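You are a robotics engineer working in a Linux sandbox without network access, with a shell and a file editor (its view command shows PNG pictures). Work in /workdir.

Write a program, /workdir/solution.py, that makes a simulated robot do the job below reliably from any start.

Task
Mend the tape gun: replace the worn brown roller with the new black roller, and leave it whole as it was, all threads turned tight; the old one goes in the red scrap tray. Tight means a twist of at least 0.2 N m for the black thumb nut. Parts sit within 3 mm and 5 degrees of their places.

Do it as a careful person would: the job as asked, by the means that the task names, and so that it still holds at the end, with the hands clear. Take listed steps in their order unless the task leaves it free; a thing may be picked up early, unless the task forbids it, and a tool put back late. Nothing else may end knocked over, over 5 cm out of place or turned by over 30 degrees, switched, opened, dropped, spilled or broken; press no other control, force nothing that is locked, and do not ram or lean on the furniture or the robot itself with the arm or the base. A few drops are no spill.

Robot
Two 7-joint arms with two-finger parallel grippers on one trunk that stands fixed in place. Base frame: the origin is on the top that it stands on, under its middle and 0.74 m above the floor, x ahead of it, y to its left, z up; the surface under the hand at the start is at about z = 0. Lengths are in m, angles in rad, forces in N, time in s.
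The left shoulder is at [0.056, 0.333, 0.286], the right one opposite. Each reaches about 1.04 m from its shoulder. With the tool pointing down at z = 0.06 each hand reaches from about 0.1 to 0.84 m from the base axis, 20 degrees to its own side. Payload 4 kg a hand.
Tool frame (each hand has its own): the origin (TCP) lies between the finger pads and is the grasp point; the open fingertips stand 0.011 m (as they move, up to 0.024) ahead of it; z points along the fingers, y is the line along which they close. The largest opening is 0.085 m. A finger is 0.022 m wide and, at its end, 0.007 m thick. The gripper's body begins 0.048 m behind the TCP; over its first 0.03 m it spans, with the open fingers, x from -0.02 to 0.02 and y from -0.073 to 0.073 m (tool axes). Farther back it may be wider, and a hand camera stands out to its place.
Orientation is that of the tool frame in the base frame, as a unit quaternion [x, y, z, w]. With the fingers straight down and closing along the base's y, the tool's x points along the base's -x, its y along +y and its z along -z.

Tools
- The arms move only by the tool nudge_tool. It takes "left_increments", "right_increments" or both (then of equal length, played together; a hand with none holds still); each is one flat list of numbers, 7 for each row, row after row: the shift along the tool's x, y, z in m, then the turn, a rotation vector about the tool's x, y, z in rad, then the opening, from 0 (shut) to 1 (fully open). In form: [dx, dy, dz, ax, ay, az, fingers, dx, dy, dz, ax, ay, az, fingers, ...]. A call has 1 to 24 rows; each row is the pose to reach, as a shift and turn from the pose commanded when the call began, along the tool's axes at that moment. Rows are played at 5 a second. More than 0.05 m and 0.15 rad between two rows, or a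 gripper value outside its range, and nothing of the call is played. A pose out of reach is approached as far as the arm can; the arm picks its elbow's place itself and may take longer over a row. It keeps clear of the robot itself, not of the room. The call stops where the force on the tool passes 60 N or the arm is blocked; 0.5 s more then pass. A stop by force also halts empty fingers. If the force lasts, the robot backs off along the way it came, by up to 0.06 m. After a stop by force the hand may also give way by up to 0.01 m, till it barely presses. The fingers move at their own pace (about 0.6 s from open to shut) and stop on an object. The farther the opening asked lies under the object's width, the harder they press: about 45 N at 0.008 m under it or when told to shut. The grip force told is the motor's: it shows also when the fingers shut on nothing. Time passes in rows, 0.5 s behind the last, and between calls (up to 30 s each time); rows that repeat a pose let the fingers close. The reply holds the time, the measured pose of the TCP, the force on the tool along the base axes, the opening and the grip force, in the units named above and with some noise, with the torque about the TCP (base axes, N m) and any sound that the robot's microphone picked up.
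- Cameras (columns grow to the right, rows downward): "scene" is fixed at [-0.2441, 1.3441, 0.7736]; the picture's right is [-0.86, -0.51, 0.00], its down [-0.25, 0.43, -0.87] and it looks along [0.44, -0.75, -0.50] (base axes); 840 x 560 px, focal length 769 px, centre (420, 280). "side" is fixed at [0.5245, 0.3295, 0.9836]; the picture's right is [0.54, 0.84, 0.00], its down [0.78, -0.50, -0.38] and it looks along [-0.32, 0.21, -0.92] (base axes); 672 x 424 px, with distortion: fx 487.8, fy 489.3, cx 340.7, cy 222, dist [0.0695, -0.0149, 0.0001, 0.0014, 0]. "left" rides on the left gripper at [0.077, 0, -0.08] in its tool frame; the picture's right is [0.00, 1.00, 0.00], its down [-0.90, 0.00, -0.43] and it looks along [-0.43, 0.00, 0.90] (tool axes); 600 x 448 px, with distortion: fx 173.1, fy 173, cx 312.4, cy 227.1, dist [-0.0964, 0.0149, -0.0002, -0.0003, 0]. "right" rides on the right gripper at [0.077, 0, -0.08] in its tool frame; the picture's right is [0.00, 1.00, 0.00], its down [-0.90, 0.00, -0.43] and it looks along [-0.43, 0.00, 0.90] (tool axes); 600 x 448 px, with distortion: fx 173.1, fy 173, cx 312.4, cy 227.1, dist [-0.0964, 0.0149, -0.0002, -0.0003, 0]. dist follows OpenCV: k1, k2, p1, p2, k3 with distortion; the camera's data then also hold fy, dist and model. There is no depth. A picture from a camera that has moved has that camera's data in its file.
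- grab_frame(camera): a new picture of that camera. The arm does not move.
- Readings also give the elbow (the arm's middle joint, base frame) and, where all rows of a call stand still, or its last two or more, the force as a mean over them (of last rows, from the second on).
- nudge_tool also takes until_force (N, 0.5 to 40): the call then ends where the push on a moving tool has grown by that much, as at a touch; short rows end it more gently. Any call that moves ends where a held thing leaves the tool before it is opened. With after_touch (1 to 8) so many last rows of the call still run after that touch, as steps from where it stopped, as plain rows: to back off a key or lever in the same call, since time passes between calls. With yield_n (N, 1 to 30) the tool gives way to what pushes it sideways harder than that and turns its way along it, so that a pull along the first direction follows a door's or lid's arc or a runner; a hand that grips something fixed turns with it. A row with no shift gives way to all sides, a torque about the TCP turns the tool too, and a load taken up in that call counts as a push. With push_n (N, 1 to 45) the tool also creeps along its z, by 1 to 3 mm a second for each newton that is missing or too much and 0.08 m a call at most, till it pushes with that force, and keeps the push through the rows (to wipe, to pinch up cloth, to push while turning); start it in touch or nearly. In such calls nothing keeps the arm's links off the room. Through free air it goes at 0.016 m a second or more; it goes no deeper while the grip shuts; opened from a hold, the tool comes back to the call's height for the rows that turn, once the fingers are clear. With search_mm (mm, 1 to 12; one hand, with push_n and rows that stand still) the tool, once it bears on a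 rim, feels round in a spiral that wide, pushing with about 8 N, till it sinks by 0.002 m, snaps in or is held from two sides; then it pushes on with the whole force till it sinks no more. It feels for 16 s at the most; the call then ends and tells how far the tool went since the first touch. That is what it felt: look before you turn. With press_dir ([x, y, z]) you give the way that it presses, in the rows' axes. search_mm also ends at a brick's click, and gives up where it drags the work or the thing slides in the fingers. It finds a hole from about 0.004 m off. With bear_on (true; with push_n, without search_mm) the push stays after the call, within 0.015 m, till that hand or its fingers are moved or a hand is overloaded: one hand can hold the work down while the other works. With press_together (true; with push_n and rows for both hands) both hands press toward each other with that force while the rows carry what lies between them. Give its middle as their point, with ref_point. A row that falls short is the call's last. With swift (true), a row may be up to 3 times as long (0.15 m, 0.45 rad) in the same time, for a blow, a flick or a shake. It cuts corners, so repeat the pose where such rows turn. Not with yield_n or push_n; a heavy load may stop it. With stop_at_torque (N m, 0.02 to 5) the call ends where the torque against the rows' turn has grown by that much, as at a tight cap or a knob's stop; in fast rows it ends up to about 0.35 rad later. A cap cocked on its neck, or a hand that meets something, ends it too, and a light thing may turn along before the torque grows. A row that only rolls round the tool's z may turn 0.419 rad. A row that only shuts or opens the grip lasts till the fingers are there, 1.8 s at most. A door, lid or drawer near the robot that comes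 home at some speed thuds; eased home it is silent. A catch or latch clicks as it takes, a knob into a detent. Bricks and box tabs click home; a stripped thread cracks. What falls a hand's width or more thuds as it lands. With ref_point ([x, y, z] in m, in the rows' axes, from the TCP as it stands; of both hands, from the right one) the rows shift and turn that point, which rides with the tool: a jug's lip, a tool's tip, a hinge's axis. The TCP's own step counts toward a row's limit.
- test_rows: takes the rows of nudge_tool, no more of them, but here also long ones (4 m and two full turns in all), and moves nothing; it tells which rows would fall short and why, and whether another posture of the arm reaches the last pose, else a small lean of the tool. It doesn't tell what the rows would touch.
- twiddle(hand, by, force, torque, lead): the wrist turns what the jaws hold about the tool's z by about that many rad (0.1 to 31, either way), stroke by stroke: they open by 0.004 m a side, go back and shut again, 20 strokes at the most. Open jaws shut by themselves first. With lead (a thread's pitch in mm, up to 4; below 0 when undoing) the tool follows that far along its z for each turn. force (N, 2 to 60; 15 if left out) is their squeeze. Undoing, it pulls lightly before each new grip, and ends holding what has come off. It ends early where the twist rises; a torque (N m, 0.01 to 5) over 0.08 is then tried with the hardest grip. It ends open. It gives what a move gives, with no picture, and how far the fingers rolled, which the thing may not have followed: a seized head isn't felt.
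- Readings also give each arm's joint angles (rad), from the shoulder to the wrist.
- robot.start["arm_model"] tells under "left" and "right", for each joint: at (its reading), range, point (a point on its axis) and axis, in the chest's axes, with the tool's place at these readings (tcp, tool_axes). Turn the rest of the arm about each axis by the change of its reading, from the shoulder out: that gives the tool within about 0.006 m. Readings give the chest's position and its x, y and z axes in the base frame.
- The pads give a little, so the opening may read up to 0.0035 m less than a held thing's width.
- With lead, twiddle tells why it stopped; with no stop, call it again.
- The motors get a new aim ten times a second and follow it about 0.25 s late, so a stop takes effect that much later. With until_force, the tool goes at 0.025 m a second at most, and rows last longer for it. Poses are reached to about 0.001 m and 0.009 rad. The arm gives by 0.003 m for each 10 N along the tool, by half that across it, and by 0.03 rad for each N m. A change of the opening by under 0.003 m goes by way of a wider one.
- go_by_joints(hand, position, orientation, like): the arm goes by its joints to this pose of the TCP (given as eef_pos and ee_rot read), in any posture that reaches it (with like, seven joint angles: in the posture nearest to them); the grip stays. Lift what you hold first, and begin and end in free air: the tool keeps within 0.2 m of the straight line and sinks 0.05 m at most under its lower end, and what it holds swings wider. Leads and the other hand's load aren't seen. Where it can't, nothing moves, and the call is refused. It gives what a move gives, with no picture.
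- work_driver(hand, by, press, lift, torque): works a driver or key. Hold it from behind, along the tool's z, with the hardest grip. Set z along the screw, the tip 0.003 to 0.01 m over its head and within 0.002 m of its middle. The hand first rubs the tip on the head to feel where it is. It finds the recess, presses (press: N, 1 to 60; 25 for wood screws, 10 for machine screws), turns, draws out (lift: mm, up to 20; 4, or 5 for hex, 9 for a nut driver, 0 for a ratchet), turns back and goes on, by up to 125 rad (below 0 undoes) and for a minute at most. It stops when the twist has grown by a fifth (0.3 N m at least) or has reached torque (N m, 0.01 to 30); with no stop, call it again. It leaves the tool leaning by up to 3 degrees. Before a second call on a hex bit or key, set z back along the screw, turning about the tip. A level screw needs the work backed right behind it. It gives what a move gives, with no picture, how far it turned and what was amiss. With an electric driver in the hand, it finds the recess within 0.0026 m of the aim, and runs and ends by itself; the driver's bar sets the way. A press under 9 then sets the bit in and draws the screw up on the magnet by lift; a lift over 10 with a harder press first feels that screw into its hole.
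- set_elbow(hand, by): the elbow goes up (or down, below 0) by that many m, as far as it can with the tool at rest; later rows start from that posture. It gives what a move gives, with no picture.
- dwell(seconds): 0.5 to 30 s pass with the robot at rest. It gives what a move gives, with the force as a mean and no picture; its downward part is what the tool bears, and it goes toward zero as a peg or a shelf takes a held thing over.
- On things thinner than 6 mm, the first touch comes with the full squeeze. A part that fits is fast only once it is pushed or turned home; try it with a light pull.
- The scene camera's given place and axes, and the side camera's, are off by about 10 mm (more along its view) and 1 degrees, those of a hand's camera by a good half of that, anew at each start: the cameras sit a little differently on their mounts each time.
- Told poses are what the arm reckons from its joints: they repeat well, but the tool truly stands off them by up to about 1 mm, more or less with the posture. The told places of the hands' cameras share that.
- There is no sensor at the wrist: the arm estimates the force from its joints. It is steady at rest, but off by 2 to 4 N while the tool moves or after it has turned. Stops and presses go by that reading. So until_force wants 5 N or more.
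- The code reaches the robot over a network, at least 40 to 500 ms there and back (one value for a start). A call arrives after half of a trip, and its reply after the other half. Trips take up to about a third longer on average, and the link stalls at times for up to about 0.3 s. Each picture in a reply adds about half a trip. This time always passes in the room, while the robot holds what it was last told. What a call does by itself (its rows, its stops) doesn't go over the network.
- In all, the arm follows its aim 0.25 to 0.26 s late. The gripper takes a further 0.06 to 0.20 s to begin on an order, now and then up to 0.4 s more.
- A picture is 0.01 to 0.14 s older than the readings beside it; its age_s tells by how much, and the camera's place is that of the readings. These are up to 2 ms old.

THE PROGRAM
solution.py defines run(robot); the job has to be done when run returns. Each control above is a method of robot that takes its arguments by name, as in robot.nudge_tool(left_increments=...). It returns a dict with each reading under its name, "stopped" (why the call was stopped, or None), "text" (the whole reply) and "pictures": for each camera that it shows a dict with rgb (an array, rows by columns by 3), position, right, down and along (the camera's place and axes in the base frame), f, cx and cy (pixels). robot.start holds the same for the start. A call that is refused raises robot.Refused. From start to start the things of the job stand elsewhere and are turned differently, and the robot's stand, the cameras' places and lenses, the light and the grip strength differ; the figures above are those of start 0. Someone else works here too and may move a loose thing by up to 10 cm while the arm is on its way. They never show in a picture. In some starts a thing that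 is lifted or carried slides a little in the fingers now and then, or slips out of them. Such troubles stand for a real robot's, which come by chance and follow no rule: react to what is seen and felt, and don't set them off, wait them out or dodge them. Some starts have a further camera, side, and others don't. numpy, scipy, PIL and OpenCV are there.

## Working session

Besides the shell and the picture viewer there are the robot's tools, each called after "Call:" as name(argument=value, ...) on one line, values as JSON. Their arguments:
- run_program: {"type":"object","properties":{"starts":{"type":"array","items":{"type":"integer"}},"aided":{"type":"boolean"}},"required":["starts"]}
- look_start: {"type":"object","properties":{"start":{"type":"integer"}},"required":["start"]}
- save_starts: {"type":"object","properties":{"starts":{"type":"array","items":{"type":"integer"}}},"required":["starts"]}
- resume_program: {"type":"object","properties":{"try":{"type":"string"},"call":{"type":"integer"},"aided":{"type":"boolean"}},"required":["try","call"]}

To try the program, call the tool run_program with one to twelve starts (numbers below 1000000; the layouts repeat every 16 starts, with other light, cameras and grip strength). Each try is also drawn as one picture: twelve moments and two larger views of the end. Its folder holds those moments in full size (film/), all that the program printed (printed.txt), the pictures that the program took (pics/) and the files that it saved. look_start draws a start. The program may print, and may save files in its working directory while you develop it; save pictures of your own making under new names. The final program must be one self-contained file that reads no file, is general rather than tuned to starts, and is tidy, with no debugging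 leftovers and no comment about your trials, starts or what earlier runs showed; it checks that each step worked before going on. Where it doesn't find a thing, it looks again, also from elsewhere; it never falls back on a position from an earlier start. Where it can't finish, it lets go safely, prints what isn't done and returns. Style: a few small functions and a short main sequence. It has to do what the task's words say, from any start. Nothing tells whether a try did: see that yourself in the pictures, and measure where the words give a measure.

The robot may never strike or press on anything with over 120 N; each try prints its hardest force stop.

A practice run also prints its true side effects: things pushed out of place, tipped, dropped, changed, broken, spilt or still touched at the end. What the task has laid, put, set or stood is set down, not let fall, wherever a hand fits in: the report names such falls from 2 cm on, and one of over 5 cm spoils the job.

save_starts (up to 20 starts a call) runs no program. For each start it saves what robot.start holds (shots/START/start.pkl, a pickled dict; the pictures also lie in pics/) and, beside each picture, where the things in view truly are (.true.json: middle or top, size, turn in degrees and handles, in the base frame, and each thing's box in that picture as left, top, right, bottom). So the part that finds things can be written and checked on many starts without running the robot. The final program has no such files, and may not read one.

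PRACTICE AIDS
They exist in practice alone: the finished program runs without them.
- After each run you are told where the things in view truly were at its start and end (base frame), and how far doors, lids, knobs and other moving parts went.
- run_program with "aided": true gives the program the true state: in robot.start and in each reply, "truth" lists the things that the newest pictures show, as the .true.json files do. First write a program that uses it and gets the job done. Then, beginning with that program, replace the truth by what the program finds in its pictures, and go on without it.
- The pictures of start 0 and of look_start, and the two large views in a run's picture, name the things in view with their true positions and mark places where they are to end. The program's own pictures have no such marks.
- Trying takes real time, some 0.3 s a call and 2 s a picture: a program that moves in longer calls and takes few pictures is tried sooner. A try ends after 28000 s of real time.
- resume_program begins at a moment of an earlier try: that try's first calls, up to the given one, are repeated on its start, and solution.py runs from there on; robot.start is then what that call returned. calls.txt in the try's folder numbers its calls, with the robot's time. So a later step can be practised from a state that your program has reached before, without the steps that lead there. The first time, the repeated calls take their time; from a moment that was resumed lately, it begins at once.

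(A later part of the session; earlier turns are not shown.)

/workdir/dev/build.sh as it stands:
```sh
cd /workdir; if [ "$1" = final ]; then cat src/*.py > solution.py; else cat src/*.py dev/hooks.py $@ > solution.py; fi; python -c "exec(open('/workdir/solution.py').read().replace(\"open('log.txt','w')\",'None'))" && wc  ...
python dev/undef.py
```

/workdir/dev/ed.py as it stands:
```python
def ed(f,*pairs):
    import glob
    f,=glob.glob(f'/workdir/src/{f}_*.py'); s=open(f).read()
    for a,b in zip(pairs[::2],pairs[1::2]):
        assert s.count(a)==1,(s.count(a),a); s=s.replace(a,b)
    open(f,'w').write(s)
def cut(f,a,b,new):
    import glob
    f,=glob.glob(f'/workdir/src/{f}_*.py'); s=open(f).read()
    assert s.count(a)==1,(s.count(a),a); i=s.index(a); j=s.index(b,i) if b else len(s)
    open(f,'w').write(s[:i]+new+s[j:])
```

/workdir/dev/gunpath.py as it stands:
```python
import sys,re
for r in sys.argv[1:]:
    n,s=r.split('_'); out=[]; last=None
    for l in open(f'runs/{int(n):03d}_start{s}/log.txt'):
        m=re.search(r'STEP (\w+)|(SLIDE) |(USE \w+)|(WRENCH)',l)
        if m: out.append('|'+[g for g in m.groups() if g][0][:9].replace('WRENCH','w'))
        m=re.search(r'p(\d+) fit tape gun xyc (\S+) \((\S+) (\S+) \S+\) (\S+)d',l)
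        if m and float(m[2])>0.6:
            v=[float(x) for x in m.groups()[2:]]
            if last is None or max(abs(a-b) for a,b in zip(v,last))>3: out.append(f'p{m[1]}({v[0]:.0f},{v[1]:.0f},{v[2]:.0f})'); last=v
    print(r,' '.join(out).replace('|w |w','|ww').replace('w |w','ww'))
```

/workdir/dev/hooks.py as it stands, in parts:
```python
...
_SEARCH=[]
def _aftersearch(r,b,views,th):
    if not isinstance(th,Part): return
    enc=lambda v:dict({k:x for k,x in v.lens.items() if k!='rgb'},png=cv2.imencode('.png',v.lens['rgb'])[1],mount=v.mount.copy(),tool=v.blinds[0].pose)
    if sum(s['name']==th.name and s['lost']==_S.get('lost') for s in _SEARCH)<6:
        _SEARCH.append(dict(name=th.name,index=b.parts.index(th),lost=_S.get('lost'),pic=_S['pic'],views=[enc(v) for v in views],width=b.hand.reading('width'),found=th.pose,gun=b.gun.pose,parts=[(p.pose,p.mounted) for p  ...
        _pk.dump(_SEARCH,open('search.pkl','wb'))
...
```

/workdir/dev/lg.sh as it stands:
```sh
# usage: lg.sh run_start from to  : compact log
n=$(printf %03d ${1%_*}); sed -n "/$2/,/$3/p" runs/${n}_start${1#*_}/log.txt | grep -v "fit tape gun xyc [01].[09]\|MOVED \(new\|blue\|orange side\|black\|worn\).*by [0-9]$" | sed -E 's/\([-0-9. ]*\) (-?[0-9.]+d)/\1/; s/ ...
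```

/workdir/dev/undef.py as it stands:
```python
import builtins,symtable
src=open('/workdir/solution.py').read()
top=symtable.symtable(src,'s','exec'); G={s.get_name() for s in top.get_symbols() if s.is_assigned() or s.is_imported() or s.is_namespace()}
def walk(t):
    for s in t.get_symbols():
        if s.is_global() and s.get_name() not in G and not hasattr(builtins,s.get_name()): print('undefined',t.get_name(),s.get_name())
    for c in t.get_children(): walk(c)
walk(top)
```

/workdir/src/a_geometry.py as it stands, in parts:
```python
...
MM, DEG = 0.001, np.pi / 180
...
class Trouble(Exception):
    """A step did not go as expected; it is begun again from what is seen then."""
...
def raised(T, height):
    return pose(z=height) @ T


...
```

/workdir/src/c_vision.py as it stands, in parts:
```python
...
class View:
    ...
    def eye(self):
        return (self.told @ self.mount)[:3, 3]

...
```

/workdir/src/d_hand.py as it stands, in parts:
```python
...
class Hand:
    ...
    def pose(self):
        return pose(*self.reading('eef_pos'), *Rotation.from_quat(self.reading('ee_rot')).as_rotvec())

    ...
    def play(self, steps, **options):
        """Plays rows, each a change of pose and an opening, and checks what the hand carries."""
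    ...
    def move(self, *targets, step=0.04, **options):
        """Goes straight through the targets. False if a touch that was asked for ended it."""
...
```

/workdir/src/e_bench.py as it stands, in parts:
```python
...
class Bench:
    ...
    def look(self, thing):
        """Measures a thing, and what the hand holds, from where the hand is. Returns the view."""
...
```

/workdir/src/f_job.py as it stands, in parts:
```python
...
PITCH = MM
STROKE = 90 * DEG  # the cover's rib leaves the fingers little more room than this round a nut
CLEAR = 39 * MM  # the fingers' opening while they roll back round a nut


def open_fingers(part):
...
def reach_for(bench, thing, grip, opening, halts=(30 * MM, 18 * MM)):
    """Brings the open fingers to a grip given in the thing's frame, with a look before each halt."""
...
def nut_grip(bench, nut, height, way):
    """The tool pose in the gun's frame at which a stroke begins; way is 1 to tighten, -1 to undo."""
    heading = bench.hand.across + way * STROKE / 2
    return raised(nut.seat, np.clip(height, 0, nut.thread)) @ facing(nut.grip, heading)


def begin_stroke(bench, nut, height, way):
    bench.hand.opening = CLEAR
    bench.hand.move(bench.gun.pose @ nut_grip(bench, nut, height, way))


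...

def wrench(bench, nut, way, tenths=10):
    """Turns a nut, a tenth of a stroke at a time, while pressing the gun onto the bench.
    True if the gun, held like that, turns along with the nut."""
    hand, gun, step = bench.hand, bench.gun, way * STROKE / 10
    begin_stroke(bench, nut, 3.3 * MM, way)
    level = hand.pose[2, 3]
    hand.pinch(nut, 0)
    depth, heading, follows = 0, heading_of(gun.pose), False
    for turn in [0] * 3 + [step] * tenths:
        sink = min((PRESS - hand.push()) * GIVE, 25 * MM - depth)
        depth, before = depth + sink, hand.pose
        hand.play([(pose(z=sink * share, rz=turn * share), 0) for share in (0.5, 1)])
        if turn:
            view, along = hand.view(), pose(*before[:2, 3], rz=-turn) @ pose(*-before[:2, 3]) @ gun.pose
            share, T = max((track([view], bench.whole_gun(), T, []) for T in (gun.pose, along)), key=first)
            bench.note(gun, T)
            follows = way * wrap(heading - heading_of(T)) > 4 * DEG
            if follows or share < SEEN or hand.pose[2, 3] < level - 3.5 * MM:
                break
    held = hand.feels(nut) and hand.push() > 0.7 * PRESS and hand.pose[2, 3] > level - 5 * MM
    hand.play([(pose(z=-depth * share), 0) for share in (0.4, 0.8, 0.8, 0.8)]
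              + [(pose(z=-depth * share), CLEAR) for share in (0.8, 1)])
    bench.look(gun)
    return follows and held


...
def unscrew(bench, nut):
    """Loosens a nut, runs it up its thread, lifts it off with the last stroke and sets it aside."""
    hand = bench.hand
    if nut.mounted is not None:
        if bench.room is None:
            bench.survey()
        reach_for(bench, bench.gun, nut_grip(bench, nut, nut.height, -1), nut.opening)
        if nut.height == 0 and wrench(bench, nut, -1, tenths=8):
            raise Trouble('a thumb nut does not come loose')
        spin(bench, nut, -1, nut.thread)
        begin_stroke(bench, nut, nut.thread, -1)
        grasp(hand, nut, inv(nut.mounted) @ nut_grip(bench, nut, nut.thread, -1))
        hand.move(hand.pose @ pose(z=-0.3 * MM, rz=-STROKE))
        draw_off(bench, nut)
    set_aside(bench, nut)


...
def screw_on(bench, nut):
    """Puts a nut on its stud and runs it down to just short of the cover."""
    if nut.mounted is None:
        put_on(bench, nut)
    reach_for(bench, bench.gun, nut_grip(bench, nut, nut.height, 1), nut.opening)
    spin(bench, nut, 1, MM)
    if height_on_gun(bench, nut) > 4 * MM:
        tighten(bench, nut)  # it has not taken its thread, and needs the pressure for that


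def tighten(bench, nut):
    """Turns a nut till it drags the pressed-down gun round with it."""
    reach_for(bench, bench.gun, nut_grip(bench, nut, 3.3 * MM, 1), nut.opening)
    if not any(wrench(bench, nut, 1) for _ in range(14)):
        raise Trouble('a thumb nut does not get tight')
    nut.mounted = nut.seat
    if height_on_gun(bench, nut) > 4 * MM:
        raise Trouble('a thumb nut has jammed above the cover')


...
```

Call:
run_program(starts=[91,105,104,106,107,108,109,110,111,114,116,121], aided=true)

```text
start 91: the program ran to its end; ended at 1184 s after 1034 calls; force stops 0; side effects: none; picture: runs/030_start91/film.png
truly, at the start (base frame, m): orange tape gun middle [0.269, 0.093, 0.036], turned -1.0 degrees; new black roller middle [0.189, 0.244, 0.023], turned -141.0 degrees; blue guard middle [0.197, 0.129, 0.029], turned -1.0 degrees; orange side cover middle [0.202, 0.123, 0.063], turned -1.0 degrees; black thumb nut middle [0.213, 0.165, 0.065], turned -1.0 degrees; black thumb nut middle [0.212, 0.081, 0.065], turned -1.0 degrees; worn brown roller middle [0.187, 0.121, 0.027], turned -1.0 degrees; red scrap tray top [0.288, -0.147, 0.004], turned -58.0 degrees; green spares tray middle [0.307, 0.295, 0.011], turned -98.0 degrees; red scrap tray middle [0.288, -0.147, 0.011], turned -58.0 degrees; tape gun leaflet middle [0.591, 0.179, 0.133], turned -79.0 degrees
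truly, at the end (base frame, m): orange tape gun middle [0.269, 0.093, 0.036], turned -2.0 degrees; new black roller middle [0.187, 0.123, 0.027], turned -143.0 degrees; blue guard middle [0.198, 0.131, 0.029], turned -1.0 degrees; orange side cover middle [0.203, 0.125, 0.063], turned -1.0 degrees; black thumb nut middle [0.215, 0.166, 0.065], turned -20.0 degrees; black thumb nut middle [0.213, 0.082, 0.065], turned -24.0 degrees; worn brown roller middle [0.287, -0.147, 0.027], turned -27.0 degrees; red scrap tray top [0.288, -0.147, 0.004], turned -58.0 degrees; green spares tray middle [0.307, 0.295, 0.011], turned -98.0 degrees; tape gun leaflet middle [0.591, 0.179, 0.133], turned -79.0 degrees; red scrap tray middle [0.288, -0.147, 0.011], turned -58.0 degrees
unscrew: _aftersearch() takes 4 positional arguments but 5 were given
unscrew: _aftersearch() takes 4 positional arguments but 5 were given
unscrew: row 2 steps farther than a row can; nothing moved
unscrew: the thumb nut is still fast on the gun
screw_on: row 2 steps farther than a row can; nothing moved

start 105: the program ran to its end; ended at 1394 s after 1032 calls; force stops 0; side effects: none; picture: runs/030_start105/film.png
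truly, at the start (base frame, m): orange tape gun middle [0.214, 0.076, 0.036], turned -9.0 degrees; new black roller middle [0.188, 0.264, 0.023], turned 147.0 degrees; blue guard middle [0.148, 0.123, 0.029], turned -9.0 degrees; orange side cover middle [0.152, 0.115, 0.063], turned -9.0 degrees; black thumb nut middle [0.17, 0.155, 0.065], turned -9.0 degrees; black thumb nut middle [0.156, 0.072, 0.065], turned -9.0 degrees; worn brown roller middle [0.137, 0.116, 0.027], turned -9.0 degrees; red scrap tray top [0.292, -0.167, 0.004], turned -83.0 degrees; tape gun leaflet middle [0.486, 0.092, 0.133], turned -86.0 degrees; red scrap tray middle [0.292, -0.167, 0.011], turned -83.0 degrees; green spares tray middle [0.309, 0.297, 0.011], turned -89.0 degrees
truly, at the end (base frame, m): orange tape gun middle [0.214, 0.076, 0.036], turned -10.0 degrees; new black roller middle [0.139, 0.117, 0.027], turned 137.0 degrees; blue guard middle [0.15, 0.123, 0.029], turned -10.0 degrees; orange side cover middle [0.153, 0.116, 0.063], turned -10.0 degrees; black thumb nut middle [0.172, 0.156, 0.065], turned -25.0 degrees; black thumb nut middle [0.157, 0.073, 0.065], turned -29.0 degrees; worn brown roller middle [0.291, -0.166, 0.027], turned -35.0 degrees; red scrap tray top [0.292, -0.167, 0.004], turned -83.0 degrees; tape gun leaflet middle [0.486, 0.092, 0.133], turned -86.0 degrees; green spares tray middle [0.309, 0.297, 0.011], turned -89.0 degrees; red scrap tray middle [0.292, -0.167, 0.011], turned -83.0 degrees
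unscrew: _aftersearch() takes 4 positional arguments but 5 were given
unscrew: _aftersearch() takes 4 positional arguments but 5 were given
unscrew: row 2 steps farther than a row can; nothing moved
unscrew: the thumb nut is still fast on the gun
put_on: _aftersearch() takes 4 positional arguments but 5 were given

start 104: the program ran to its end; ended at 1384 s after 1020 calls; force stops 0; side effects: none; picture: runs/030_start104/film.png
truly, at the start (base frame, m): orange tape gun middle [0.247, 0.275, 0.036], turned 1.0 degrees; new black roller middle [0.268, 0.464, 0.027], turned 70.0 degrees; blue guard middle [0.174, 0.31, 0.029], turned 1.0 degrees; orange side cover middle [0.179, 0.303, 0.063], turned 1.0 degrees; black thumb nut middle [0.19, 0.346, 0.065], turned 1.0 degrees; black thumb nut middle [0.191, 0.262, 0.065], turned 1.0 degrees; worn brown roller middle [0.165, 0.301, 0.027], turned 1.0 degrees; red scrap tray top [0.214, 0.063, 0.004], turned -105.0 degrees; red scrap tray middle [0.214, 0.063, 0.011], turned -105.0 degrees; tape gun leaflet middle [0.575, 0.356, 0.133], turned -86.0 degrees; thermal printer middle [0.31, -0.275, 0.068], turned -90.0 degrees; green spares tray middle [0.251, 0.492, 0.011], turned -105.0 degrees
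truly, at the end (base frame, m): orange tape gun middle [0.249, 0.277, 0.036], turned 0.0 degrees; new black roller middle [0.167, 0.304, 0.027], turned 84.0 degrees; blue guard middle [0.177, 0.313, 0.029], turned 0.0 degrees; orange side cover middle [0.182, 0.306, 0.063], turned -1.0 degrees; black thumb nut middle [0.193, 0.348, 0.065], turned -11.0 degrees; black thumb nut middle [0.193, 0.264, 0.065], turned -15.0 degrees; worn brown roller middle [0.214, 0.062, 0.027], turned 0.0 degrees; red scrap tray top [0.214, 0.063, 0.004], turned -105.0 degrees; red scrap tray middle [0.214, 0.063, 0.011], turned -105.0 degrees; green spares tray middle [0.251, 0.491, 0.011], turned -105.0 degrees; tape gun leaflet middle [0.575, 0.356, 0.133], turned -86.0 degrees
unscrew: _aftersearch() takes 4 positional arguments but 5 were given
unscrew: _aftersearch() takes 4 positional arguments but 5 were given

start 106: the program ran to its end; ended at 1540 s after 1168 calls; force stops 0; side effects: none; picture: runs/030_start106/film.png
truly, at the start (base frame, m): orange tape gun middle [0.286, 0.47, 0.036], turned 1.0 degrees; new black roller middle [0.406, 0.624, 0.023], turned 14.0 degrees; blue guard middle [0.214, 0.504, 0.029], turned 1.0 degrees; orange side cover middle [0.219, 0.497, 0.063], turned 1.0 degrees; black thumb nut middle [0.229, 0.54, 0.065], turned 1.0 degrees; black thumb nut middle [0.231, 0.456, 0.065], turned 1.0 degrees; worn brown roller middle [0.204, 0.495, 0.027], turned 1.0 degrees; red scrap tray top [0.297, 0.248, 0.004], turned -66.0 degrees; thermal printer middle [0.31, -0.075, 0.068], turned -90.0 degrees; tape gun leaflet middle [0.56, 0.41, 0.133], turned -89.0 degrees; red scrap tray middle [0.297, 0.248, 0.011],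 turned -66.0 degrees; green spares tray middle [0.235, 0.699, 0.011], turned -65.0 degrees
truly, at the end (base frame, m): orange tape gun middle [0.286, 0.469, 0.036], turned 1.0 degrees; new black roller middle [0.204, 0.495, 0.027], turned 31.0 degrees; blue guard middle [0.214, 0.504, 0.029], turned 1.0 degrees; orange side cover middle [0.218, 0.498, 0.063], turned 1.0 degrees; black thumb nut middle [0.229, 0.54, 0.065], turned -11.0 degrees; black thumb nut middle [0.23, 0.456, 0.065], turned -21.0 degrees; worn brown roller middle [0.297, 0.249, 0.027], turned -81.0 degrees; red scrap tray top [0.297, 0.248, 0.004], turned -66.0 degrees; green spares tray middle [0.235, 0.699, 0.011], turned -65.0 degrees; tape gun leaflet middle [0.56, 0.41, 0.133], turned -89.0 degrees; small computer middle [0.295, -0.4, 0.036], turned -90.0 degrees; red scrap tray middle [0.297, 0.248, 0.011], turned -66.0 degrees; thermal printer middle [0.31, -0.075, 0.068], turned -90.0 degrees
unscrew: _aftersearch() takes 4 positional arguments but 5 were given
unscrew: _aftersearch() takes 4 positional arguments but 5 were given
put_on: the blue guard slipped out of the fingers
put_on: _aftersearch() takes 4 positional arguments but 5 were given
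put_on: the blue guard slipped out of the fingers
put_on: _aftersearch() takes 4 positional arguments but 5 were given
put_on: the blue guard cannot be brought to a free place

start 107: the program ran to its end; ended at 1701 s after 1018 calls; force stops 0; side effects: none; picture: runs/030_start107/film.png
truly, at the start (base frame, m): orange tape gun middle [0.269, 0.093, 0.036], turned -1.0 degrees; new black roller middle [0.189, 0.244, 0.023], turned -141.0 degrees; blue guard middle [0.197, 0.129, 0.029], turned -1.0 degrees; orange side cover middle [0.202, 0.123, 0.063], turned -1.0 degrees; black thumb nut middle [0.213, 0.165, 0.065], turned -1.0 degrees; black thumb nut middle [0.212, 0.081, 0.065], turned -1.0 degrees; worn brown roller middle [0.187, 0.121, 0.027], turned -1.0 degrees; red scrap tray top [0.288, -0.147, 0.004], turned -58.0 degrees; red scrap tray middle [0.288, -0.147, 0.011], turned -58.0 degrees; tape gun leaflet middle [0.591, 0.179, 0.133], turned -79.0 degrees; green spares tray middle [0.307, 0.296, 0.011], turned -98.0 degrees
truly, at the end (base frame, m): orange tape gun middle [0.269, 0.094, 0.036], turned -1.0 degrees; new black roller middle [0.188, 0.123, 0.027], turned -141.0 degrees; blue guard middle [0.198, 0.131, 0.029], turned -1.0 degrees; orange side cover middle [0.202, 0.124, 0.063], turned -2.0 degrees; black thumb nut middle [0.215, 0.166, 0.065], turned -14.0 degrees; black thumb nut middle [0.213, 0.082, 0.065], turned -21.0 degrees; worn brown roller middle [0.289, -0.146, 0.027], turned -27.0 degrees; red scrap tray top [0.288, -0.147, 0.004], turned -58.0 degrees; green spares tray middle [0.307, 0.296, 0.011], turned -98.0 degrees; tape gun leaflet middle [0.591, 0.179, 0.133], turned -79.0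 degrees; red scrap tray middle [0.288, -0.147, 0.011], turned -58.0 degrees
unscrew: _aftersearch() takes 4 positional arguments but 5 were given
unscrew: _aftersearch() takes 4 positional arguments but 5 were given
tighten: the fingers met something at the tape gun
tighten: the fingers met something at the tape gun
tighten: the fingers met something at the tape gun

start 108: the program ran to its end; ended at 1135 s after 979 calls; force stops 0; side effects: none; picture: runs/030_start108/film.png
truly, at the start (base frame, m): orange tape gun middle [0.312, 0.21, 0.036], turned -52.0 degrees; new black roller middle [0.335, 0.397, 0.023], turned 65.0 degrees; blue guard middle [0.296, 0.289, 0.029], turned -52.0 degrees; orange side cover middle [0.294, 0.281, 0.063], turned -52.0 degrees; black thumb nut middle [0.334, 0.298, 0.065], turned -52.0 degrees; black thumb nut middle [0.268, 0.247, 0.065], turned -52.0 degrees; worn brown roller middle [0.284, 0.292, 0.027], turned -52.0 degrees; red scrap tray top [0.138, 0.087, 0.004], turned -111.0 degrees; green spares tray middle [0.478, 0.371, 0.011], turned -151.0 degrees; tape gun leaflet middle [0.566, 0.05, 0.133], turned -153.0 degrees; red scrap tray middle [0.138, 0.087, 0.011], turned -111.0 degrees
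truly, at the end (base frame, m): orange tape gun middle [0.313, 0.211, 0.036], turned -54.0 degrees; new black roller middle [0.286, 0.293, 0.027], turned 55.0 degrees; blue guard middle [0.299, 0.29, 0.029], turned -53.0 degrees; orange side cover middle [0.297, 0.283, 0.063], turned -54.0 degrees; black thumb nut middle [0.337, 0.298, 0.065], turned -61.0 degrees; black thumb nut middle [0.27, 0.248, 0.065], turned -71.0 degrees; worn brown roller middle [0.139, 0.087, 0.027], turned -34.0 degrees; red scrap tray top [0.138, 0.087, 0.004], turned -111.0 degrees; tape gun leaflet middle [0.566, 0.05, 0.133], turned -153.0 degrees; red scrap tray middle [0.138, 0.087, 0.011], turned -111.0 degrees; green spares tray middle [0.478, 0.371, 0.011], turned -151.0 degrees
unscrew: _aftersearch() takes 4 positional arguments but 5 were given
unscrew: _aftersearch() takes 4 positional arguments but 5 were given

start 109: the program ran to its end; ended at 1265 s after 1004 calls; force stops 0; side effects: none; picture: runs/030_start109/film.png
truly, at the start (base frame, m): orange tape gun middle [0.285, 0.073, 0.036], turned -4.0 degrees; new black roller middle [0.323, 0.405, 0.023], turned -39.0 degrees; blue guard middle [0.216, 0.114, 0.029], turned -4.0 degrees; orange side cover middle [0.22, 0.107, 0.063], turned -4.0 degrees; black thumb nut middle [0.234, 0.148, 0.065], turned -4.0 degrees; black thumb nut middle [0.228, 0.064, 0.065], turned -4.0 degrees; worn brown roller middle [0.205, 0.106, 0.027], turned -4.0 degrees; red scrap tray top [0.291, -0.146, 0.004], turned -109.0 degrees; tape gun leaflet middle [0.563, 0.02, 0.133], turned -88.0 degrees; red scrap tray middle [0.291, -0.146, 0.011], turned -109.0 degrees; green spares tray middle [0.249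, 0.274, 0.011], turned -87.0 degrees
truly, at the end (base frame, m): orange tape gun middle [0.285, 0.072, 0.036], turned -6.0 degrees; new black roller middle [0.206, 0.107, 0.027], turned 45.0 degrees; blue guard middle [0.217, 0.114, 0.029], turned -5.0 degrees; orange side cover middle [0.221, 0.108, 0.063], turned -6.0 degrees; black thumb nut middle [0.237, 0.149, 0.065], turned -21.0 degrees; black thumb nut middle [0.228, 0.065, 0.065], turned -31.0 degrees; worn brown roller middle [0.29, -0.146, 0.027], turned 9.0 degrees; red scrap tray top [0.291, -0.146, 0.004], turned -109.0 degrees; thermal printer middle [0.31, -0.475, 0.068], turned -90.0 degrees; green spares tray middle [0.249, 0.274, 0.011], turned -87.0 degrees; tape gun leaflet middle [0.563, 0.02, 0.133], turned -88.0 degrees; red scrap tray middle [0.291, -0.146, 0.011], turned -109.0 degrees
unscrew: _aftersearch() takes 4 positional arguments but 5 were given
unscrew: _aftersearch() takes 4 positional arguments but 5 were given
put_on: _aftersearch() takes 4 positional arguments but 5 were given

start 110: the program ran to its end; ended at 325 s after 225 calls; force stops 0; side effects: none; picture: runs/030_start110/film.png
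truly, at the start (base frame, m): orange tape gun middle [0.22, 0.135, 0.036], turned 0.0 degrees; new black roller middle [0.157, 0.449, 0.023], turned -56.0 degrees; blue guard middle [0.148, 0.171, 0.029], turned 0.0 degrees; orange side cover middle [0.153, 0.164, 0.063], turned 0.0 degrees; black thumb nut middle [0.164, 0.206, 0.065], turned 0.0 degrees; black thumb nut middle [0.164, 0.122, 0.065], turned 0.0 degrees; worn brown roller middle [0.138, 0.162, 0.027], turned 0.0 degrees; red scrap tray top [0.241, -0.076, 0.004], turned -100.0 degrees; tape gun leaflet middle [0.505, 0.127, 0.133], turned -102.0 degrees; red scrap tray middle [0.241, -0.076, 0.011], turned -100.0 degrees; green spares tray middle [0.257, 0.366, 0.011], turned -96.0 degrees
truly, at the end (base frame, m): orange tape gun middle [0.226, 0.117, 0.036], turned 8.0 degrees; new black roller middle [0.157, 0.449, 0.023], turned -56.0 degrees; blue guard middle [0.149, 0.141, 0.029], turned 8.0 degrees; orange side cover middle [0.155, 0.136, 0.063], turned 8.0 degrees; black thumb nut middle [0.16, 0.179, 0.071], turned -14.0 degrees; black thumb nut middle [0.172, 0.096, 0.065], turned 8.0 degrees; worn brown roller middle [0.141, 0.131, 0.027], turned 9.0 degrees; red scrap tray top [0.241, -0.076, 0.004], turned -100.0 degrees; tape gun leaflet middle [0.505, 0.127, 0.133], turned -102.0 degrees; red scrap tray middle [0.241, -0.076, 0.011], turned -100.0 degrees; green spares tray middle [0.257, 0.366, 0.011], turned -96.0 degrees
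unscrew: _aftersearch() takes 4 positional arguments but 5 were given
unscrew: _aftersearch() takes 4 positional arguments but 5 were given
unscrew: row 2 steps farther than a row can; nothing moved
unscrew: row 3 steps farther than a row can; nothing moved
unscrew: the thumb nut is still fast on the gun
unscrew: the thumb nut is still fast on the gun
Not done: unscrew the thumb nut
Not done: unscrew the thumb nut
Not done: set aside the side cover
Not done: set aside the blue guard
Not done: scrap the worn roller
Not done: put on the new roller
Not done: put on the blue guard
Not done: put on the side cover
Not done: screw on the thumb nut
Not done: screw on the thumb nut
Not done: tighten the thumb nut
Not done: tighten the thumb nut
Not done: put back the tape gun

start 111: the program ran to its end; ended at 1173 s after 1020 calls; force stops 0; side effects: none; picture: runs/030_start111/film.png
truly, at the start (base frame, m): orange tape gun middle [0.311, 0.188, 0.036], turned 4.0 degrees; new black roller middle [0.405, 0.431, 0.023], turned 70.0 degrees; blue guard middle [0.236, 0.218, 0.029], turned 4.0 degrees; orange side cover middle [0.242, 0.212, 0.063], turned 4.0 degrees; black thumb nut middle [0.25, 0.255, 0.065], turned 4.0 degrees; black thumb nut middle [0.256, 0.171, 0.065], turned 4.0 degrees; worn brown roller middle [0.227, 0.209, 0.027], turned 4.0 degrees; red scrap tray top [0.232, -0.037, 0.004], turned -108.0 degrees; tape gun leaflet middle [0.555, 0.146, 0.133], turned -93.0 degrees; red scrap tray middle [0.232, -0.037, 0.011], turned -108.0 degrees; green spares tray middle [0.233, 0.396, 0.011], turned -98.0 degrees
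truly, at the end (base frame, m): orange tape gun middle [0.311, 0.186, 0.036], turned -2.0 degrees; new black roller middle [0.23, 0.215, 0.027], turned 24.0 degrees; blue guard middle [0.241, 0.223, 0.029], turned -2.0 degrees; orange side cover middle [0.245, 0.216, 0.063], turned -2.0 degrees; black thumb nut middle [0.257, 0.258, 0.065], turned -15.0 degrees; black thumb nut middle [0.255, 0.175, 0.065], turned -17.0 degrees; worn brown roller middle [0.232, -0.037, 0.027], turned -17.0 degrees; red scrap tray top [0.232, -0.037, 0.004], turned -108.0 degrees; tape gun leaflet middle [0.555, 0.146, 0.133], turned -93.0 degrees; green spares tray middle [0.233, 0.396, 0.011], turned -98.0 degrees; red scrap tray middle [0.232, -0.037, 0.011], turned -108.0 degrees
unscrew: _aftersearch() takes 4 positional arguments but 5 were given
unscrew: _aftersearch() takes 4 positional arguments but 5 were given
unscrew: row 2 steps farther than a row can; nothing moved
unscrew: the thumb nut is still fast on the gun
screw_on: row 3 steps farther than a row can; nothing moved

start 114: the program ran to its end; ended at 1499 s after 989 calls; force stops 0; side effects: none; picture: runs/030_start114/film.png
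truly, at the start (base frame, m): orange tape gun middle [0.19, 0.078, 0.036], turned -5.0 degrees; new black roller middle [0.144, 0.261, 0.023], turned 107.0 degrees; blue guard middle [0.121, 0.119, 0.029], turned -5.0 degrees; orange side cover middle [0.125, 0.112, 0.063], turned -5.0 degrees; black thumb nut middle [0.14, 0.153, 0.065], turned -5.0 degrees; black thumb nut middle [0.133, 0.069, 0.065], turned -5.0 degrees; worn brown roller middle [0.11, 0.111, 0.027], turned -5.0 degrees; red scrap tray top [0.288, -0.172, 0.004], turned -88.0 degrees; tape gun leaflet middle [0.557, 0.091, 0.133], turned -84.0 degrees; green spares tray middle [0.264, 0.33, 0.011], turned -92.0 degrees; red scrap tray middle [0.288, -0.172, 0.011], turned -88.0 degrees
truly, at the end (base frame, m): orange tape gun middle [0.191, 0.078, 0.036], turned -6.0 degrees; new black roller middle [0.111, 0.113, 0.027], turned 160.0 degrees; blue guard middle [0.123, 0.12, 0.029], turned -5.0 degrees; orange side cover middle [0.126, 0.114, 0.063], turned -6.0 degrees; black thumb nut middle [0.142, 0.154, 0.065], turned -19.0 degrees; black thumb nut middle [0.134, 0.071, 0.065], turned -21.0 degrees; worn brown roller middle [0.287, -0.172, 0.027], turned -26.0 degrees; red scrap tray top [0.288, -0.172, 0.004], turned -88.0 degrees; green spares tray middle [0.264, 0.33, 0.011], turned -92.0 degrees; red scrap tray middle [0.288, -0.172, 0.011], turned -88.0 degrees
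unscrew: _aftersearch() takes 4 positional arguments but 5 were given
unscrew: _aftersearch() takes 4 positional arguments but 5 were given
put_on: _aftersearch() takes 4 positional arguments but 5 were given

start 116: the program ran to its end; ended at 133 s after 92 calls; force stops 0; side effects: none; picture: runs/030_start116/film.png
truly, at the start (base frame, m): orange tape gun middle [0.315, -0.115, 0.036], turned -10.0 degrees; new black roller middle [0.115, -0.055, 0.023], turned 86.0 degrees; blue guard middle [0.25, -0.067, 0.029], turned -10.0 degrees; orange side cover middle [0.254, -0.075, 0.063], turned -10.0 degrees; black thumb nut middle [0.272, -0.035, 0.065], turned -10.0 degrees; black thumb nut middle [0.258, -0.118, 0.065], turned -10.0 degrees; worn brown roller middle [0.239, -0.074, 0.027], turned -10.0 degrees; red scrap tray top [0.218, -0.354, 0.004], turned -63.0 degrees; tape gun leaflet middle [0.563, -0.114, 0.133], turned -86.0 degrees; thermal printer middle [0.31, -0.675, 0.068], turned -90.0 degrees; red scrap tray middle [0.218, -0.354, 0.011], turned -63.0 degrees
truly, at the end (base frame, m): orange tape gun middle [0.315, -0.115, 0.036], turned -10.0 degrees; new black roller middle [0.115, -0.055, 0.023], turned 86.0 degrees; blue guard middle [0.25, -0.067, 0.029], turned -10.0 degrees; orange side cover middle [0.254, -0.075, 0.063], turned -10.0 degrees; black thumb nut middle [0.272, -0.035, 0.065], turned -10.0 degrees; black thumb nut middle [0.258, -0.118, 0.065], turned -10.0 degrees; worn brown roller middle [0.239, -0.074, 0.027], turned -10.0 degrees; red scrap tray top [0.218, -0.354, 0.004], turned -63.0 degrees; tape gun leaflet middle [0.563, -0.114, 0.133], turned -86.0 degrees; green spares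 tray middle [0.21, 0.092, 0.011], turned -83.0 degrees; red scrap tray middle [0.218, -0.354, 0.011], turned -63.0 degrees
unscrew: _aftersearch() takes 4 positional arguments but 5 were given
unscrew: _aftersearch() takes 4 positional arguments but 5 were given
unscrew: _aftersearch() takes 4 positional arguments but 5 were given
unscrew: _aftersearch() takes 4 positional arguments but 5 were given
unscrew: _aftersearch() takes 4 positional arguments but 5 were given
unscrew: _aftersearch() takes 4 positional arguments but 5 were given
Not done: unscrew the thumb nut
Not done: unscrew the thumb nut
Not done: set aside the side cover
Not done: set aside the blue guard
Not done: scrap the worn roller
Not done: put on the new roller
Not done: put on the blue guard
Not done: put on the side cover
Not done: screw on the thumb nut
Not done: screw on the thumb nut
Not done: tighten the thumb nut
Not done: tighten the thumb nut
Not done: put back the tape gun

start 121: the program ran to its end; ended at 1260 s after 973 calls; force stops 0; side effects: none; picture: runs/030_start121/film.png
truly, at the start (base frame, m): orange tape gun middle [0.214, 0.076, 0.036], turned -9.0 degrees; new black roller middle [0.188, 0.264, 0.023], turned 147.0 degrees; blue guard middle [0.148, 0.123, 0.029], turned -9.0 degrees; orange side cover middle [0.152, 0.115, 0.063], turned -9.0 degrees; black thumb nut middle [0.17, 0.155, 0.065], turned -9.0 degrees; black thumb nut middle [0.156, 0.072, 0.065], turned -9.0 degrees; worn brown roller middle [0.137, 0.116, 0.027], turned -9.0 degrees; red scrap tray top [0.292, -0.167, 0.004], turned -83.0 degrees; tape gun leaflet middle [0.486, 0.092, 0.133], turned -86.0 degrees; green spares tray middle [0.309, 0.297, 0.011], turned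 -89.0 degrees; red scrap tray middle [0.292, -0.167, 0.011], turned -83.0 degrees
truly, at the end (base frame, m): orange tape gun middle [0.215, 0.076, 0.036], turned -10.0 degrees; new black roller middle [0.139, 0.118, 0.027], turned 133.0 degrees; blue guard middle [0.151, 0.124, 0.029], turned -10.0 degrees; orange side cover middle [0.154, 0.118, 0.063], turned -11.0 degrees; black thumb nut middle [0.172, 0.156, 0.065], turned -28.0 degrees; black thumb nut middle [0.157, 0.074, 0.065], turned 12.0 degrees; worn brown roller middle [0.291, -0.167, 0.027], turned -39.0 degrees; red scrap tray top [0.292, -0.167, 0.004], turned -83.0 degrees; tape gun leaflet middle [0.486, 0.092, 0.133], turned -86.0 degrees; green spares tray middle [0.309, 0.297, 0.011], turned -89.0 degrees; red scrap tray middle [0.292, -0.167, 0.011], turned -83.0 degrees
unscrew: _aftersearch() takes 4 positional arguments but 5 were given
unscrew: _aftersearch() takes 4 positional arguments but 5 were given
```

```bash
cd /workdir; sed -i 's/def _aftersearch(r,b,views,th):/def _aftersearch(r,b,views,th,*a):/' dev/hooks.py; grep -B12 -A6 "met something" runs/030_start107/log.txt | cut -c1-220 | grep -v PRESS | head -70; python dev/gunpath.py 30_107; python dev/t29.py 'runs/030_start1[02][1-9]'
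```

```text
[625 1150s]   p186 fit tape gun xyc 0.99 (216.6 123.5 0.0) 8.2d tilt 0.0 err (0.3 -0.3 0.0) true 9d 0 
[628 1156s]   p187 fit tape gun xyc 0.94 (216.9 123.9 0.0) 8.0d tilt 0.0 err (0.5 -0.1 0.0) true 8d 0 
[631 1162s]   p188 fit tape gun xyc 0.95 (215.6 122.6 0.0) 7.8d tilt 0.0 err (0.1 0.3 0.0) true 8d 0 
[633 1169s]    MOVED orange tape gun [0.28, 0.102, 0.036] 9.0 0 by 5
[633 1169s]    MOVED black thumb nut [0.227, 0.08, 0.067] 123.0 0 by 6
[634 1169s]   p189 fit tape gun xyc 0.92 (220.3 122.3 0.0) 8.7d tilt 0.0 err (0.1 0.0 0.0) true 9d 0 
[636 1172s]   p190 fit tape gun xyc 0.99 (219.7 121.9 0.0) 8.9d tilt 0.0 err (0.6 -0.2 0.0) true 9d 0 
[636 1172s]   p190 fit thumb nut xyz 1.00 (226.0 80.2 60.6) 8.9d tilt 0.0 err (0.0 -0.8 0.1) true 123d 0 
[636 1172s] STEP tighten thumb nut rt 2488
[640 1177s]   p191 fit tape gun xyc 1.00 (219.9 120.5 0.0) 9.0d tilt 0.0 err (0.9 -1.5 0.0) true 9d 0 
[642 1179s]   p192 fit tape gun xyc 0.98 (220.0 120.9 0.0) 8.8d tilt 0.0 err (0.8 -1.3 0.0) true 9d 0 
[644 1184s]    call {'until_force': 8} (213.9 162.7 93.6) F [-1.0, -1.2, 1.8] T -0.07 w 0.0356 0.1 STOP 
[644 1184s] !! tighten: the fingers met something at the tape gun
[648 1188s]   p193 fit tape gun xyc 1.00 (219.6 121.0 0.0) 8.8d tilt 0.0 err (0.5 -1.1 0.0) true 9d 0 
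[650 1191s]   p194 fit tape gun xyc 0.99 (219.9 121.2 0.0) 8.8d tilt 0.0 err (0.8 -1.0 0.0) true 9d 0 
[652 1195s]    call {'until_force': 8} (214.2 162.6 93.6) F [1.4, 1.7, 1.6] T 0.08 w 0.0356 0.3 STOP 
[652 1195s] !! tighten: the fingers met something at the tape gun
[656 1200s]   p195 fit tape gun xyc 1.00 (219.8 120.7 0.0) 9.0d tilt 0.0 err (0.7 -1.3 0.0) true 9d 0 
[658 1202s]   p196 fit tape gun xyc 1.00 (219.8 121.0 0.0) 8.8d tilt 0.0 err (0.7 -1.2 0.0) true 9d 0 
[660 1206s]    call {'until_force': 8} (213.8 162.5 93.6) F [-0.7, -1.2, 0.3] T 0.21 w 0.0356 0.6 STOP 
[660 1206s] !! tighten: the fingers met something at the tape gun
[664 1211s]   p197 fit tape gun xyc 1.00 (219.5 120.8 0.0) 8.9d tilt 0.0 err (0.5 -1.3 0.0) true 9d 0 
[666 1213s]   p198 fit tape gun xyc 1.00 (219.9 121.1 0.0) 8.7d tilt 0.0 err (0.8 -1.1 0.0) true 9d 0 
30_107 |unscrew |USE right p5(211,131,-1) p6(213,122,-1) |w p31(217,120,-0) p36(214,116,3) p37(216,121,2) p44(214,117,6) p46(219,121,4) p51(222,127,4) p52(220,122,6) |unscreww p78(219,123,9) p88(218,122,12) |set_aside |set_aside |scrap |put_on |put_on p128(214,121,13) |put_on |screw_on |screw_on p174(216,124,10) p175(219,117,12) p176(215,122,10) p189(220,122,9) |tighten |wwww p246(223,122,10) |ww p260(220,123,3) p261(220,119,2) |w |tighten |wwwwww p328(230,122,-9) |w |put_back |SLIDE p331(229,118,-9) p332(214,123,-1) |withdraw
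030_start104 r 135 ...........51..........   4 | .......................   3 | ..................       -1 | ..................       -2 |
030_start105 r 138 ...........551.51....     6 | .....51...51.51........   7 | 7373............73       -4 | ......377.......73       -2 |
030_start106 l 135 .....................51   5 | .......................   1 | ..................       -2 | ..................       -4 |
030_start107 r 134 ......51......51.....25   7 | .......................   7 | ..................       -2 | ...73............0       -2 |
030_start108 r 138 .......................   3 | .......................   5 | ..................       -2 | 7373.....7...3..73       -8 |
030_start109 l -44 ...51.........5.......5   2 | .......................   2 | ..................       -3 | 37..7.3...........       -7 |
030_start121 r 133 ...51.........41...5.1.   5 | ..52...........51....51   9 | ..................       -1 | .................7       -0 |
```

```bash
cd /workdir && W=200 sh dev/lg.sh 30_106 "STEP put_on blue" "STEP put_on side" | grep -v " test " | head -70
```

```text
[442 646s] STEP put_on blue guard rt 1629
[448 652s] p131 fit blue guard xyc 0.93 6.2d err (-0.6 -0.5 0.2) true 6d 0 
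[450 653s] p132 fit blue guard xyc 0.88 6.0d err (-0.3 -0.9 0.2) true 6d 0 
[453 658s] TAKE 6.0d err (-0.3 0.1 0.2) true 6d 0 tool (369.5 709.5 64.1) h 6 lean -0 w 0.04 g 37.3
[454 660s] call {} (326.0 650.9 150.3) F [1.3, 0.5, -0.4] T -0.08 w 0.0304 0.0 STOP ['stopped in row 9 (left hand): the held thing left the tool; the commanded pose is now the measured one']
[454 660s] !! put_on: the blue guard slipped out of the fingers
[462 667s] p134 fit blue guard xyz 0.16 6.3d err (-176.4 -193.5 3.2) true -93d 90 
[462 667s] p134 fit blue guard xyc 0.29 -3.2d err (-15.5 -2.6 0.2) true -93d 90 
[462 667s] p134 fit blue guard xyc 0.32 11.4d err (-3.6 -1.7 0.2) true -93d 90 
[462 667s] p134 fit blue guard xyc 0.56 -163.8d tilt 90.0 err (3.9 -12.3 -0.5) true -93d 90 
[462 667s] p134 fit blue guard xyc 0.99 16.3d tilt 90.0 err (-0.4 -0.3 -0.5) true -93d 90 
[462 667s] !! put_on: _aftersearch() takes 4 positional arguments but 5 were given
[464 670s] CARRY blue guard 1 goals -> None
[475 680s] CARRY blue guard 32 goals -> None
[479 686s] p138 fit blue guard xyc 0.84 16.0d tilt 90.0 err (-0.8 -1.1 -0.5) true -93d 90 
[481 688s] p139 fit blue guard xyc 0.88 16.5d tilt 90.0 err (-0.8 -1.1 -0.5) true -93d 90 
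[484 693s] TAKE 16.5d tilt 90.0 err (-1.8 -0.1 -0.5) true -72d 90 tool (424.6 717.4 42.6) h 16 lean 0 w 0.04 g 46.4
[485 695s] call {} (385.3 726.6 150.0) F [-0.5, 0.3, -0.1] T -0.04 w 0.0307 0.0 STOP ['stopped in row 8 (left hand): the held thing left the tool; the commanded pose is now the measured one']
[485 695s] !! put_on: the blue guard slipped out of the fingers
[493 702s] p141 fit blue guard xyz 0.21 6.3d err (-219.3 -201.3 2.9) true -110d 90 
[493 702s] p141 fit blue guard xyc 0.24 23.7d err (-4.5 2.5 0.2) true -110d 90 
[493 702s] p141 fit blue guard xyc 0.27 -141.0d err (-4.7 -1.9 0.2) true -110d 90 
[493 702s] p141 fit blue guard xyc 1.00 38.3d tilt 90.0 err (-1.4 0.4 -0.5) true -110d 90 
[493 702s] p141 fit blue guard xyc 0.99 38.3d tilt 90.0 err (-1.4 0.4 -0.5) true -110d 90 
[493 702s] !! put_on: _aftersearch() takes 4 positional arguments but 5 were given
[495 704s] CARRY blue guard 1 goals -> None
[496 704s] CARRY blue guard 32 goals -> None
[500 710s] p142 fit blue guard xyc 0.86 38.0d tilt 90.0 err (-1.5 -0.6 -0.5) true -110d 90 
[502 711s] p143 fit blue guard xyc 0.96 38.4d tilt 90.0 err (-1.4 -0.2 -0.5) true -110d 90 
[505 716s] TAKE 38.4d tilt 90.0 err (-0.4 -1.2 -0.5) true 97d 90 tool (466.1 735.3 42.9) h 39 lean -0 w 0.04 g 37.8
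[506 721s] CARRY blue guard 17 goals -> 12.6d tilt 89.7 err (0.0 -1.4 0.7) true 36d 87 h 45 lean 0
[507 721s] p144 fit blue guard xyzb 0.97 41.3d tilt 86.6 err (-0.2 -0.9 0.4) true 38d 87 
[510 728s] call {'until_force': 5} (60.4 760.7 43.1) F [-0.1, 0.7, 0.5] T 0.04 w 0.04 37.9 STOP 
[513 731s] p145 fit blue guard xyc 1.00 44.3d tilt 90.0 err (-0.7 -0.9 -0.5) true -70d 90 
[525 741s] CARRY blue guard 32 goals -> None
[525 741s] USE right 6.3d err (-0.6 -0.0 0.0) true 7d 0
[552 778s] CARRY blue guard 32 goals -> None
[552 778s] CARRY blue guard 11 goals -> None
[552 778s] !! put_on: the blue guard cannot be brought to a free place
[553 781s] USE left 6.5d err (-0.9 1.3 0.0) true 7d 0
[559 792s] CARRY blue guard 1 goals -> None
[562 792s] CARRY blue guard 32 goals -> None
[566 799s] p155 fit blue guard xyc 0.90 43.9d tilt 90.0 err (-0.6 -0.7 -0.5) true -70d 90 
[568 801s] p156 fit blue guard xyc 0.96 44.2d tilt 90.0 err (-0.4 -0.9 -0.5) true -70d 90 
[571 806s] TAKE 44.2d tilt 90.0 err (-0.4 -0.9 -0.5) true -45d 90 tool (59.9 759.3 43.8) h 44 lean 0 w 0.04 g 37.0
[572 810s] CARRY blue guard 17 goals -> -104.7d tilt 90.2 err (0.2 -0.4 -0.5) true -54d 90 h 96 lean -0
[573 810s] p157 fit blue guard xyzb 1.00 102.9d tilt 89.3 err (-0.2 -0.0 0.9) true -34d 90 
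[576 817s] call {'until_force': 5} (390.4 680.2 43.8) F [0.0, 0.2, 0.8] T 0.06 w 0.04 36.9 STOP 
[579 820s] p158 fit blue guard xyc 1.00 95.7d tilt 90.0 err (-0.3 -1.1 -0.5) true -18d 90 
[593 837s] p162 fit blue guard xyc 1.00 95.9d tilt 90.0 err (-1.0 -0.4 -0.5) true -18d 90 
[595 840s] p163 fit blue guard xyc 0.95 95.6d tilt 90.0 err (-0.9 -0.5 -0.5) true -18d 90 
[598 844s] TAKE 95.6d tilt 90.0 err (0.1 0.5 -0.5) true -135d 90 tool (387.4 694.8 35.6) h -84 lean 55 w 0.04 g 36.2
[600 854s] CARRY blue guard 32 goals -> 7.0d tilt 0.3 err (0.2 -0.0 0.6) true 7d 1 h -173 lean -35
[601 854s] p164 fit blue guard xyzb 0.88 7.0d tilt 0.2 err (-0.7 0.2 0.9) true 7d 1 
[604 861s] call {'until_force': 5} (340.7 760.3 61.3) F [0.2, 0.3, 0.0] T -0.12 w 0.04 36.0 STOP 
[607 864s] p165 fit blue guard xyc 0.97 6.1d err (-0.5 0.2 0.2) true 6d 0 
[613 868s] p166 fit blue guard xyc 0.99 6.3d err (0.3 0.3 0.2) true 6d 0 
[615 869s] p167 fit blue guard xyc 0.97 6.0d err (-0.4 0.5 0.2) true 6d 0 
[618 874s] TAKE 6.0d err (-0.4 -0.5 0.2) true 6d 0 tool (350.2 762.1 64.1) h -174 lean -0 w 0.04 g 36.8
[619 878s] CARRY blue guard 1 goals -> 6.8d tilt 0.2 err (-0.1 -0.1 0.0) true 7d 0 h -173 lean -0
[620 878s] p168 fit blue guard xyzb 0.91 6.8d tilt 0.5 err (-1.0 0.8 -0.5) true 8d 0 
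[622 879s] p169 fit blue guard xyzb 0.96 6.3d tilt 0.2 err (-1.1 0.4 -0.0) true 7d 0 
[625 883s] FEED True 6.3d tilt 0.2 err (-0.8 -0.2 0.3) true 7d 1 tool (230.0 518.0 130.9) h -174 lean 1 w 0.04 g 36.9
[626 883s] p170 fit blue guard xyzb 0.89 6.3d tilt 0.2 err (-1.1 -0.2 0.3) true 7d 1 
[628 890s] call {'until_force': 6} (230.4 518.2 68.4) F [-0.7, -1.8, 0.2] T 0.0 w 0.04 37.4 STOP 
[628 890s] SLIDE_HOME True 6.3d tilt 0.1 err (-1.7 -0.1 -0.2) true 7d 1 tool (230.4 518.2 68.4) h -174 lean 1 w 0.04 g 37.4
[631 893s] p171 fit blue guard xyz 0.94 6.7d err (0.3 -0.3 -0.2) true 7d 0 
[631 893s] STEP put_on side cover rt 2064
```

```bash
cd /workdir && python - <<'E'
exec(open('dev/ed.py').read())
cut('f','def begin_stroke','def wrench','''def reach_for_nut(bench, nut):
    """Comes down round a nut on its stud in the middle of a stroke, where the rib is farthest off."""
    reach_for(bench, bench.gun, nut_grip(bench, nut, max(nut.height, WRENCH_HEIGHT), 0), nut.opening)


def begin_stroke(bench, nut, height, way):
    bench.hand.opening = CLEAR
    bench.hand.move(bench.gun.pose @ nut_grip(bench, nut, height, way))


def spin(bench, nut, way, goal):
    """Runs a nut along the free part of its thread, stroke by stroke, to a height above its seat.
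    Each stroke first draws the nut back to where it was, so that the gun does not wander."""
    hand, home, shut = bench.hand, nut.pose, nut.width - 3 * MM
    rolls = [pose(z=(1 + 2 * way) * k * 0.03 * MM, rz=way * k * STROKE / 4) for k in (0, 1, 2, 3, 4, 4)]
    stroke = [(roll, shut) for roll in rolls] + [(roll, CLEAR) for roll in rolls[4::-1]]
    while way * (nut.height - goal) > 0:
        begin_stroke(bench, nut, nut.height, way)
        back = pose(*(home - hand.pose)[:2, 3] @ hand.pose[:2, :2])
        hand.play([(np.eye(4), shut)] + [(back @ roll, opening) for roll, opening in stroke])
        nut.mounted = raised(nut.mounted, -way * PITCH * STROKE / (2 * np.pi))
        if hand.reply['stopped']:
            raise Trouble('the hand was stopped while it turned a thumb nut')
        bench.look(bench.gun)


''')
ed('f','''reach_for(bench, bench.gun, nut_grip(bench, nut, nut.height, -1), nut.opening)''','reach_for_nut(bench, nut)',
'''reach_for(bench, bench.gun, nut_grip(bench, nut, nut.height, 1), nut.opening)''','reach_for_nut(bench, nut)',
'''reach_for(bench, bench.gun, nut_grip(bench, nut, 3.3 * MM, 1), nut.opening)''','reach_for_nut(bench, nut)',
'begin_stroke(bench, nut, 3.3 * MM, way)','begin_stroke(bench, nut, WRENCH_HEIGHT, way)',
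'''CLEAR = 39 * MM  # the fingers' opening while they roll back round a nut
''','''CLEAR = 39 * MM  # the fingers' opening while they roll back round a nut
WRENCH_HEIGHT = 3.3 * MM  # a nut is gripped so much higher to press on it, for the fingertips to stay free
''')
E
sh dev/build.sh; grep -n "STEP tighten\|STEP screw_on\|STEP unscrew" runs/030_start107/log.txt; sed -n 630,640p runs/030_start107/calls.txt | cut -c1-100
```

```text
1348 solution.py
1:[0 0s] STEP unscrew thumb nut rt 0
100:[175 342s] STEP unscrew thumb nut rt 759
233:[460 835s] STEP screw_on thumb nut rt 1820
271:[548 1003s] STEP screw_on thumb nut rt 2153
323:[636 1172s] STEP tighten thumb nut rt 2488
548:[831 1438s] STEP tighten thumb nut rt 3417
630 1162.4 s nudge_tool
631 1162.9 s grab_frame
632 1164.6 s nudge_tool
633 1169.1 s nudge_tool
634 1169.7 s grab_frame
635 1171.6 s nudge_tool
636 1172.1 s grab_frame
637 1174.3 s nudge_tool
638 1174.8 s test_rows
639 1177.3 s nudge_tool
640 1177.8 s grab_frame
```

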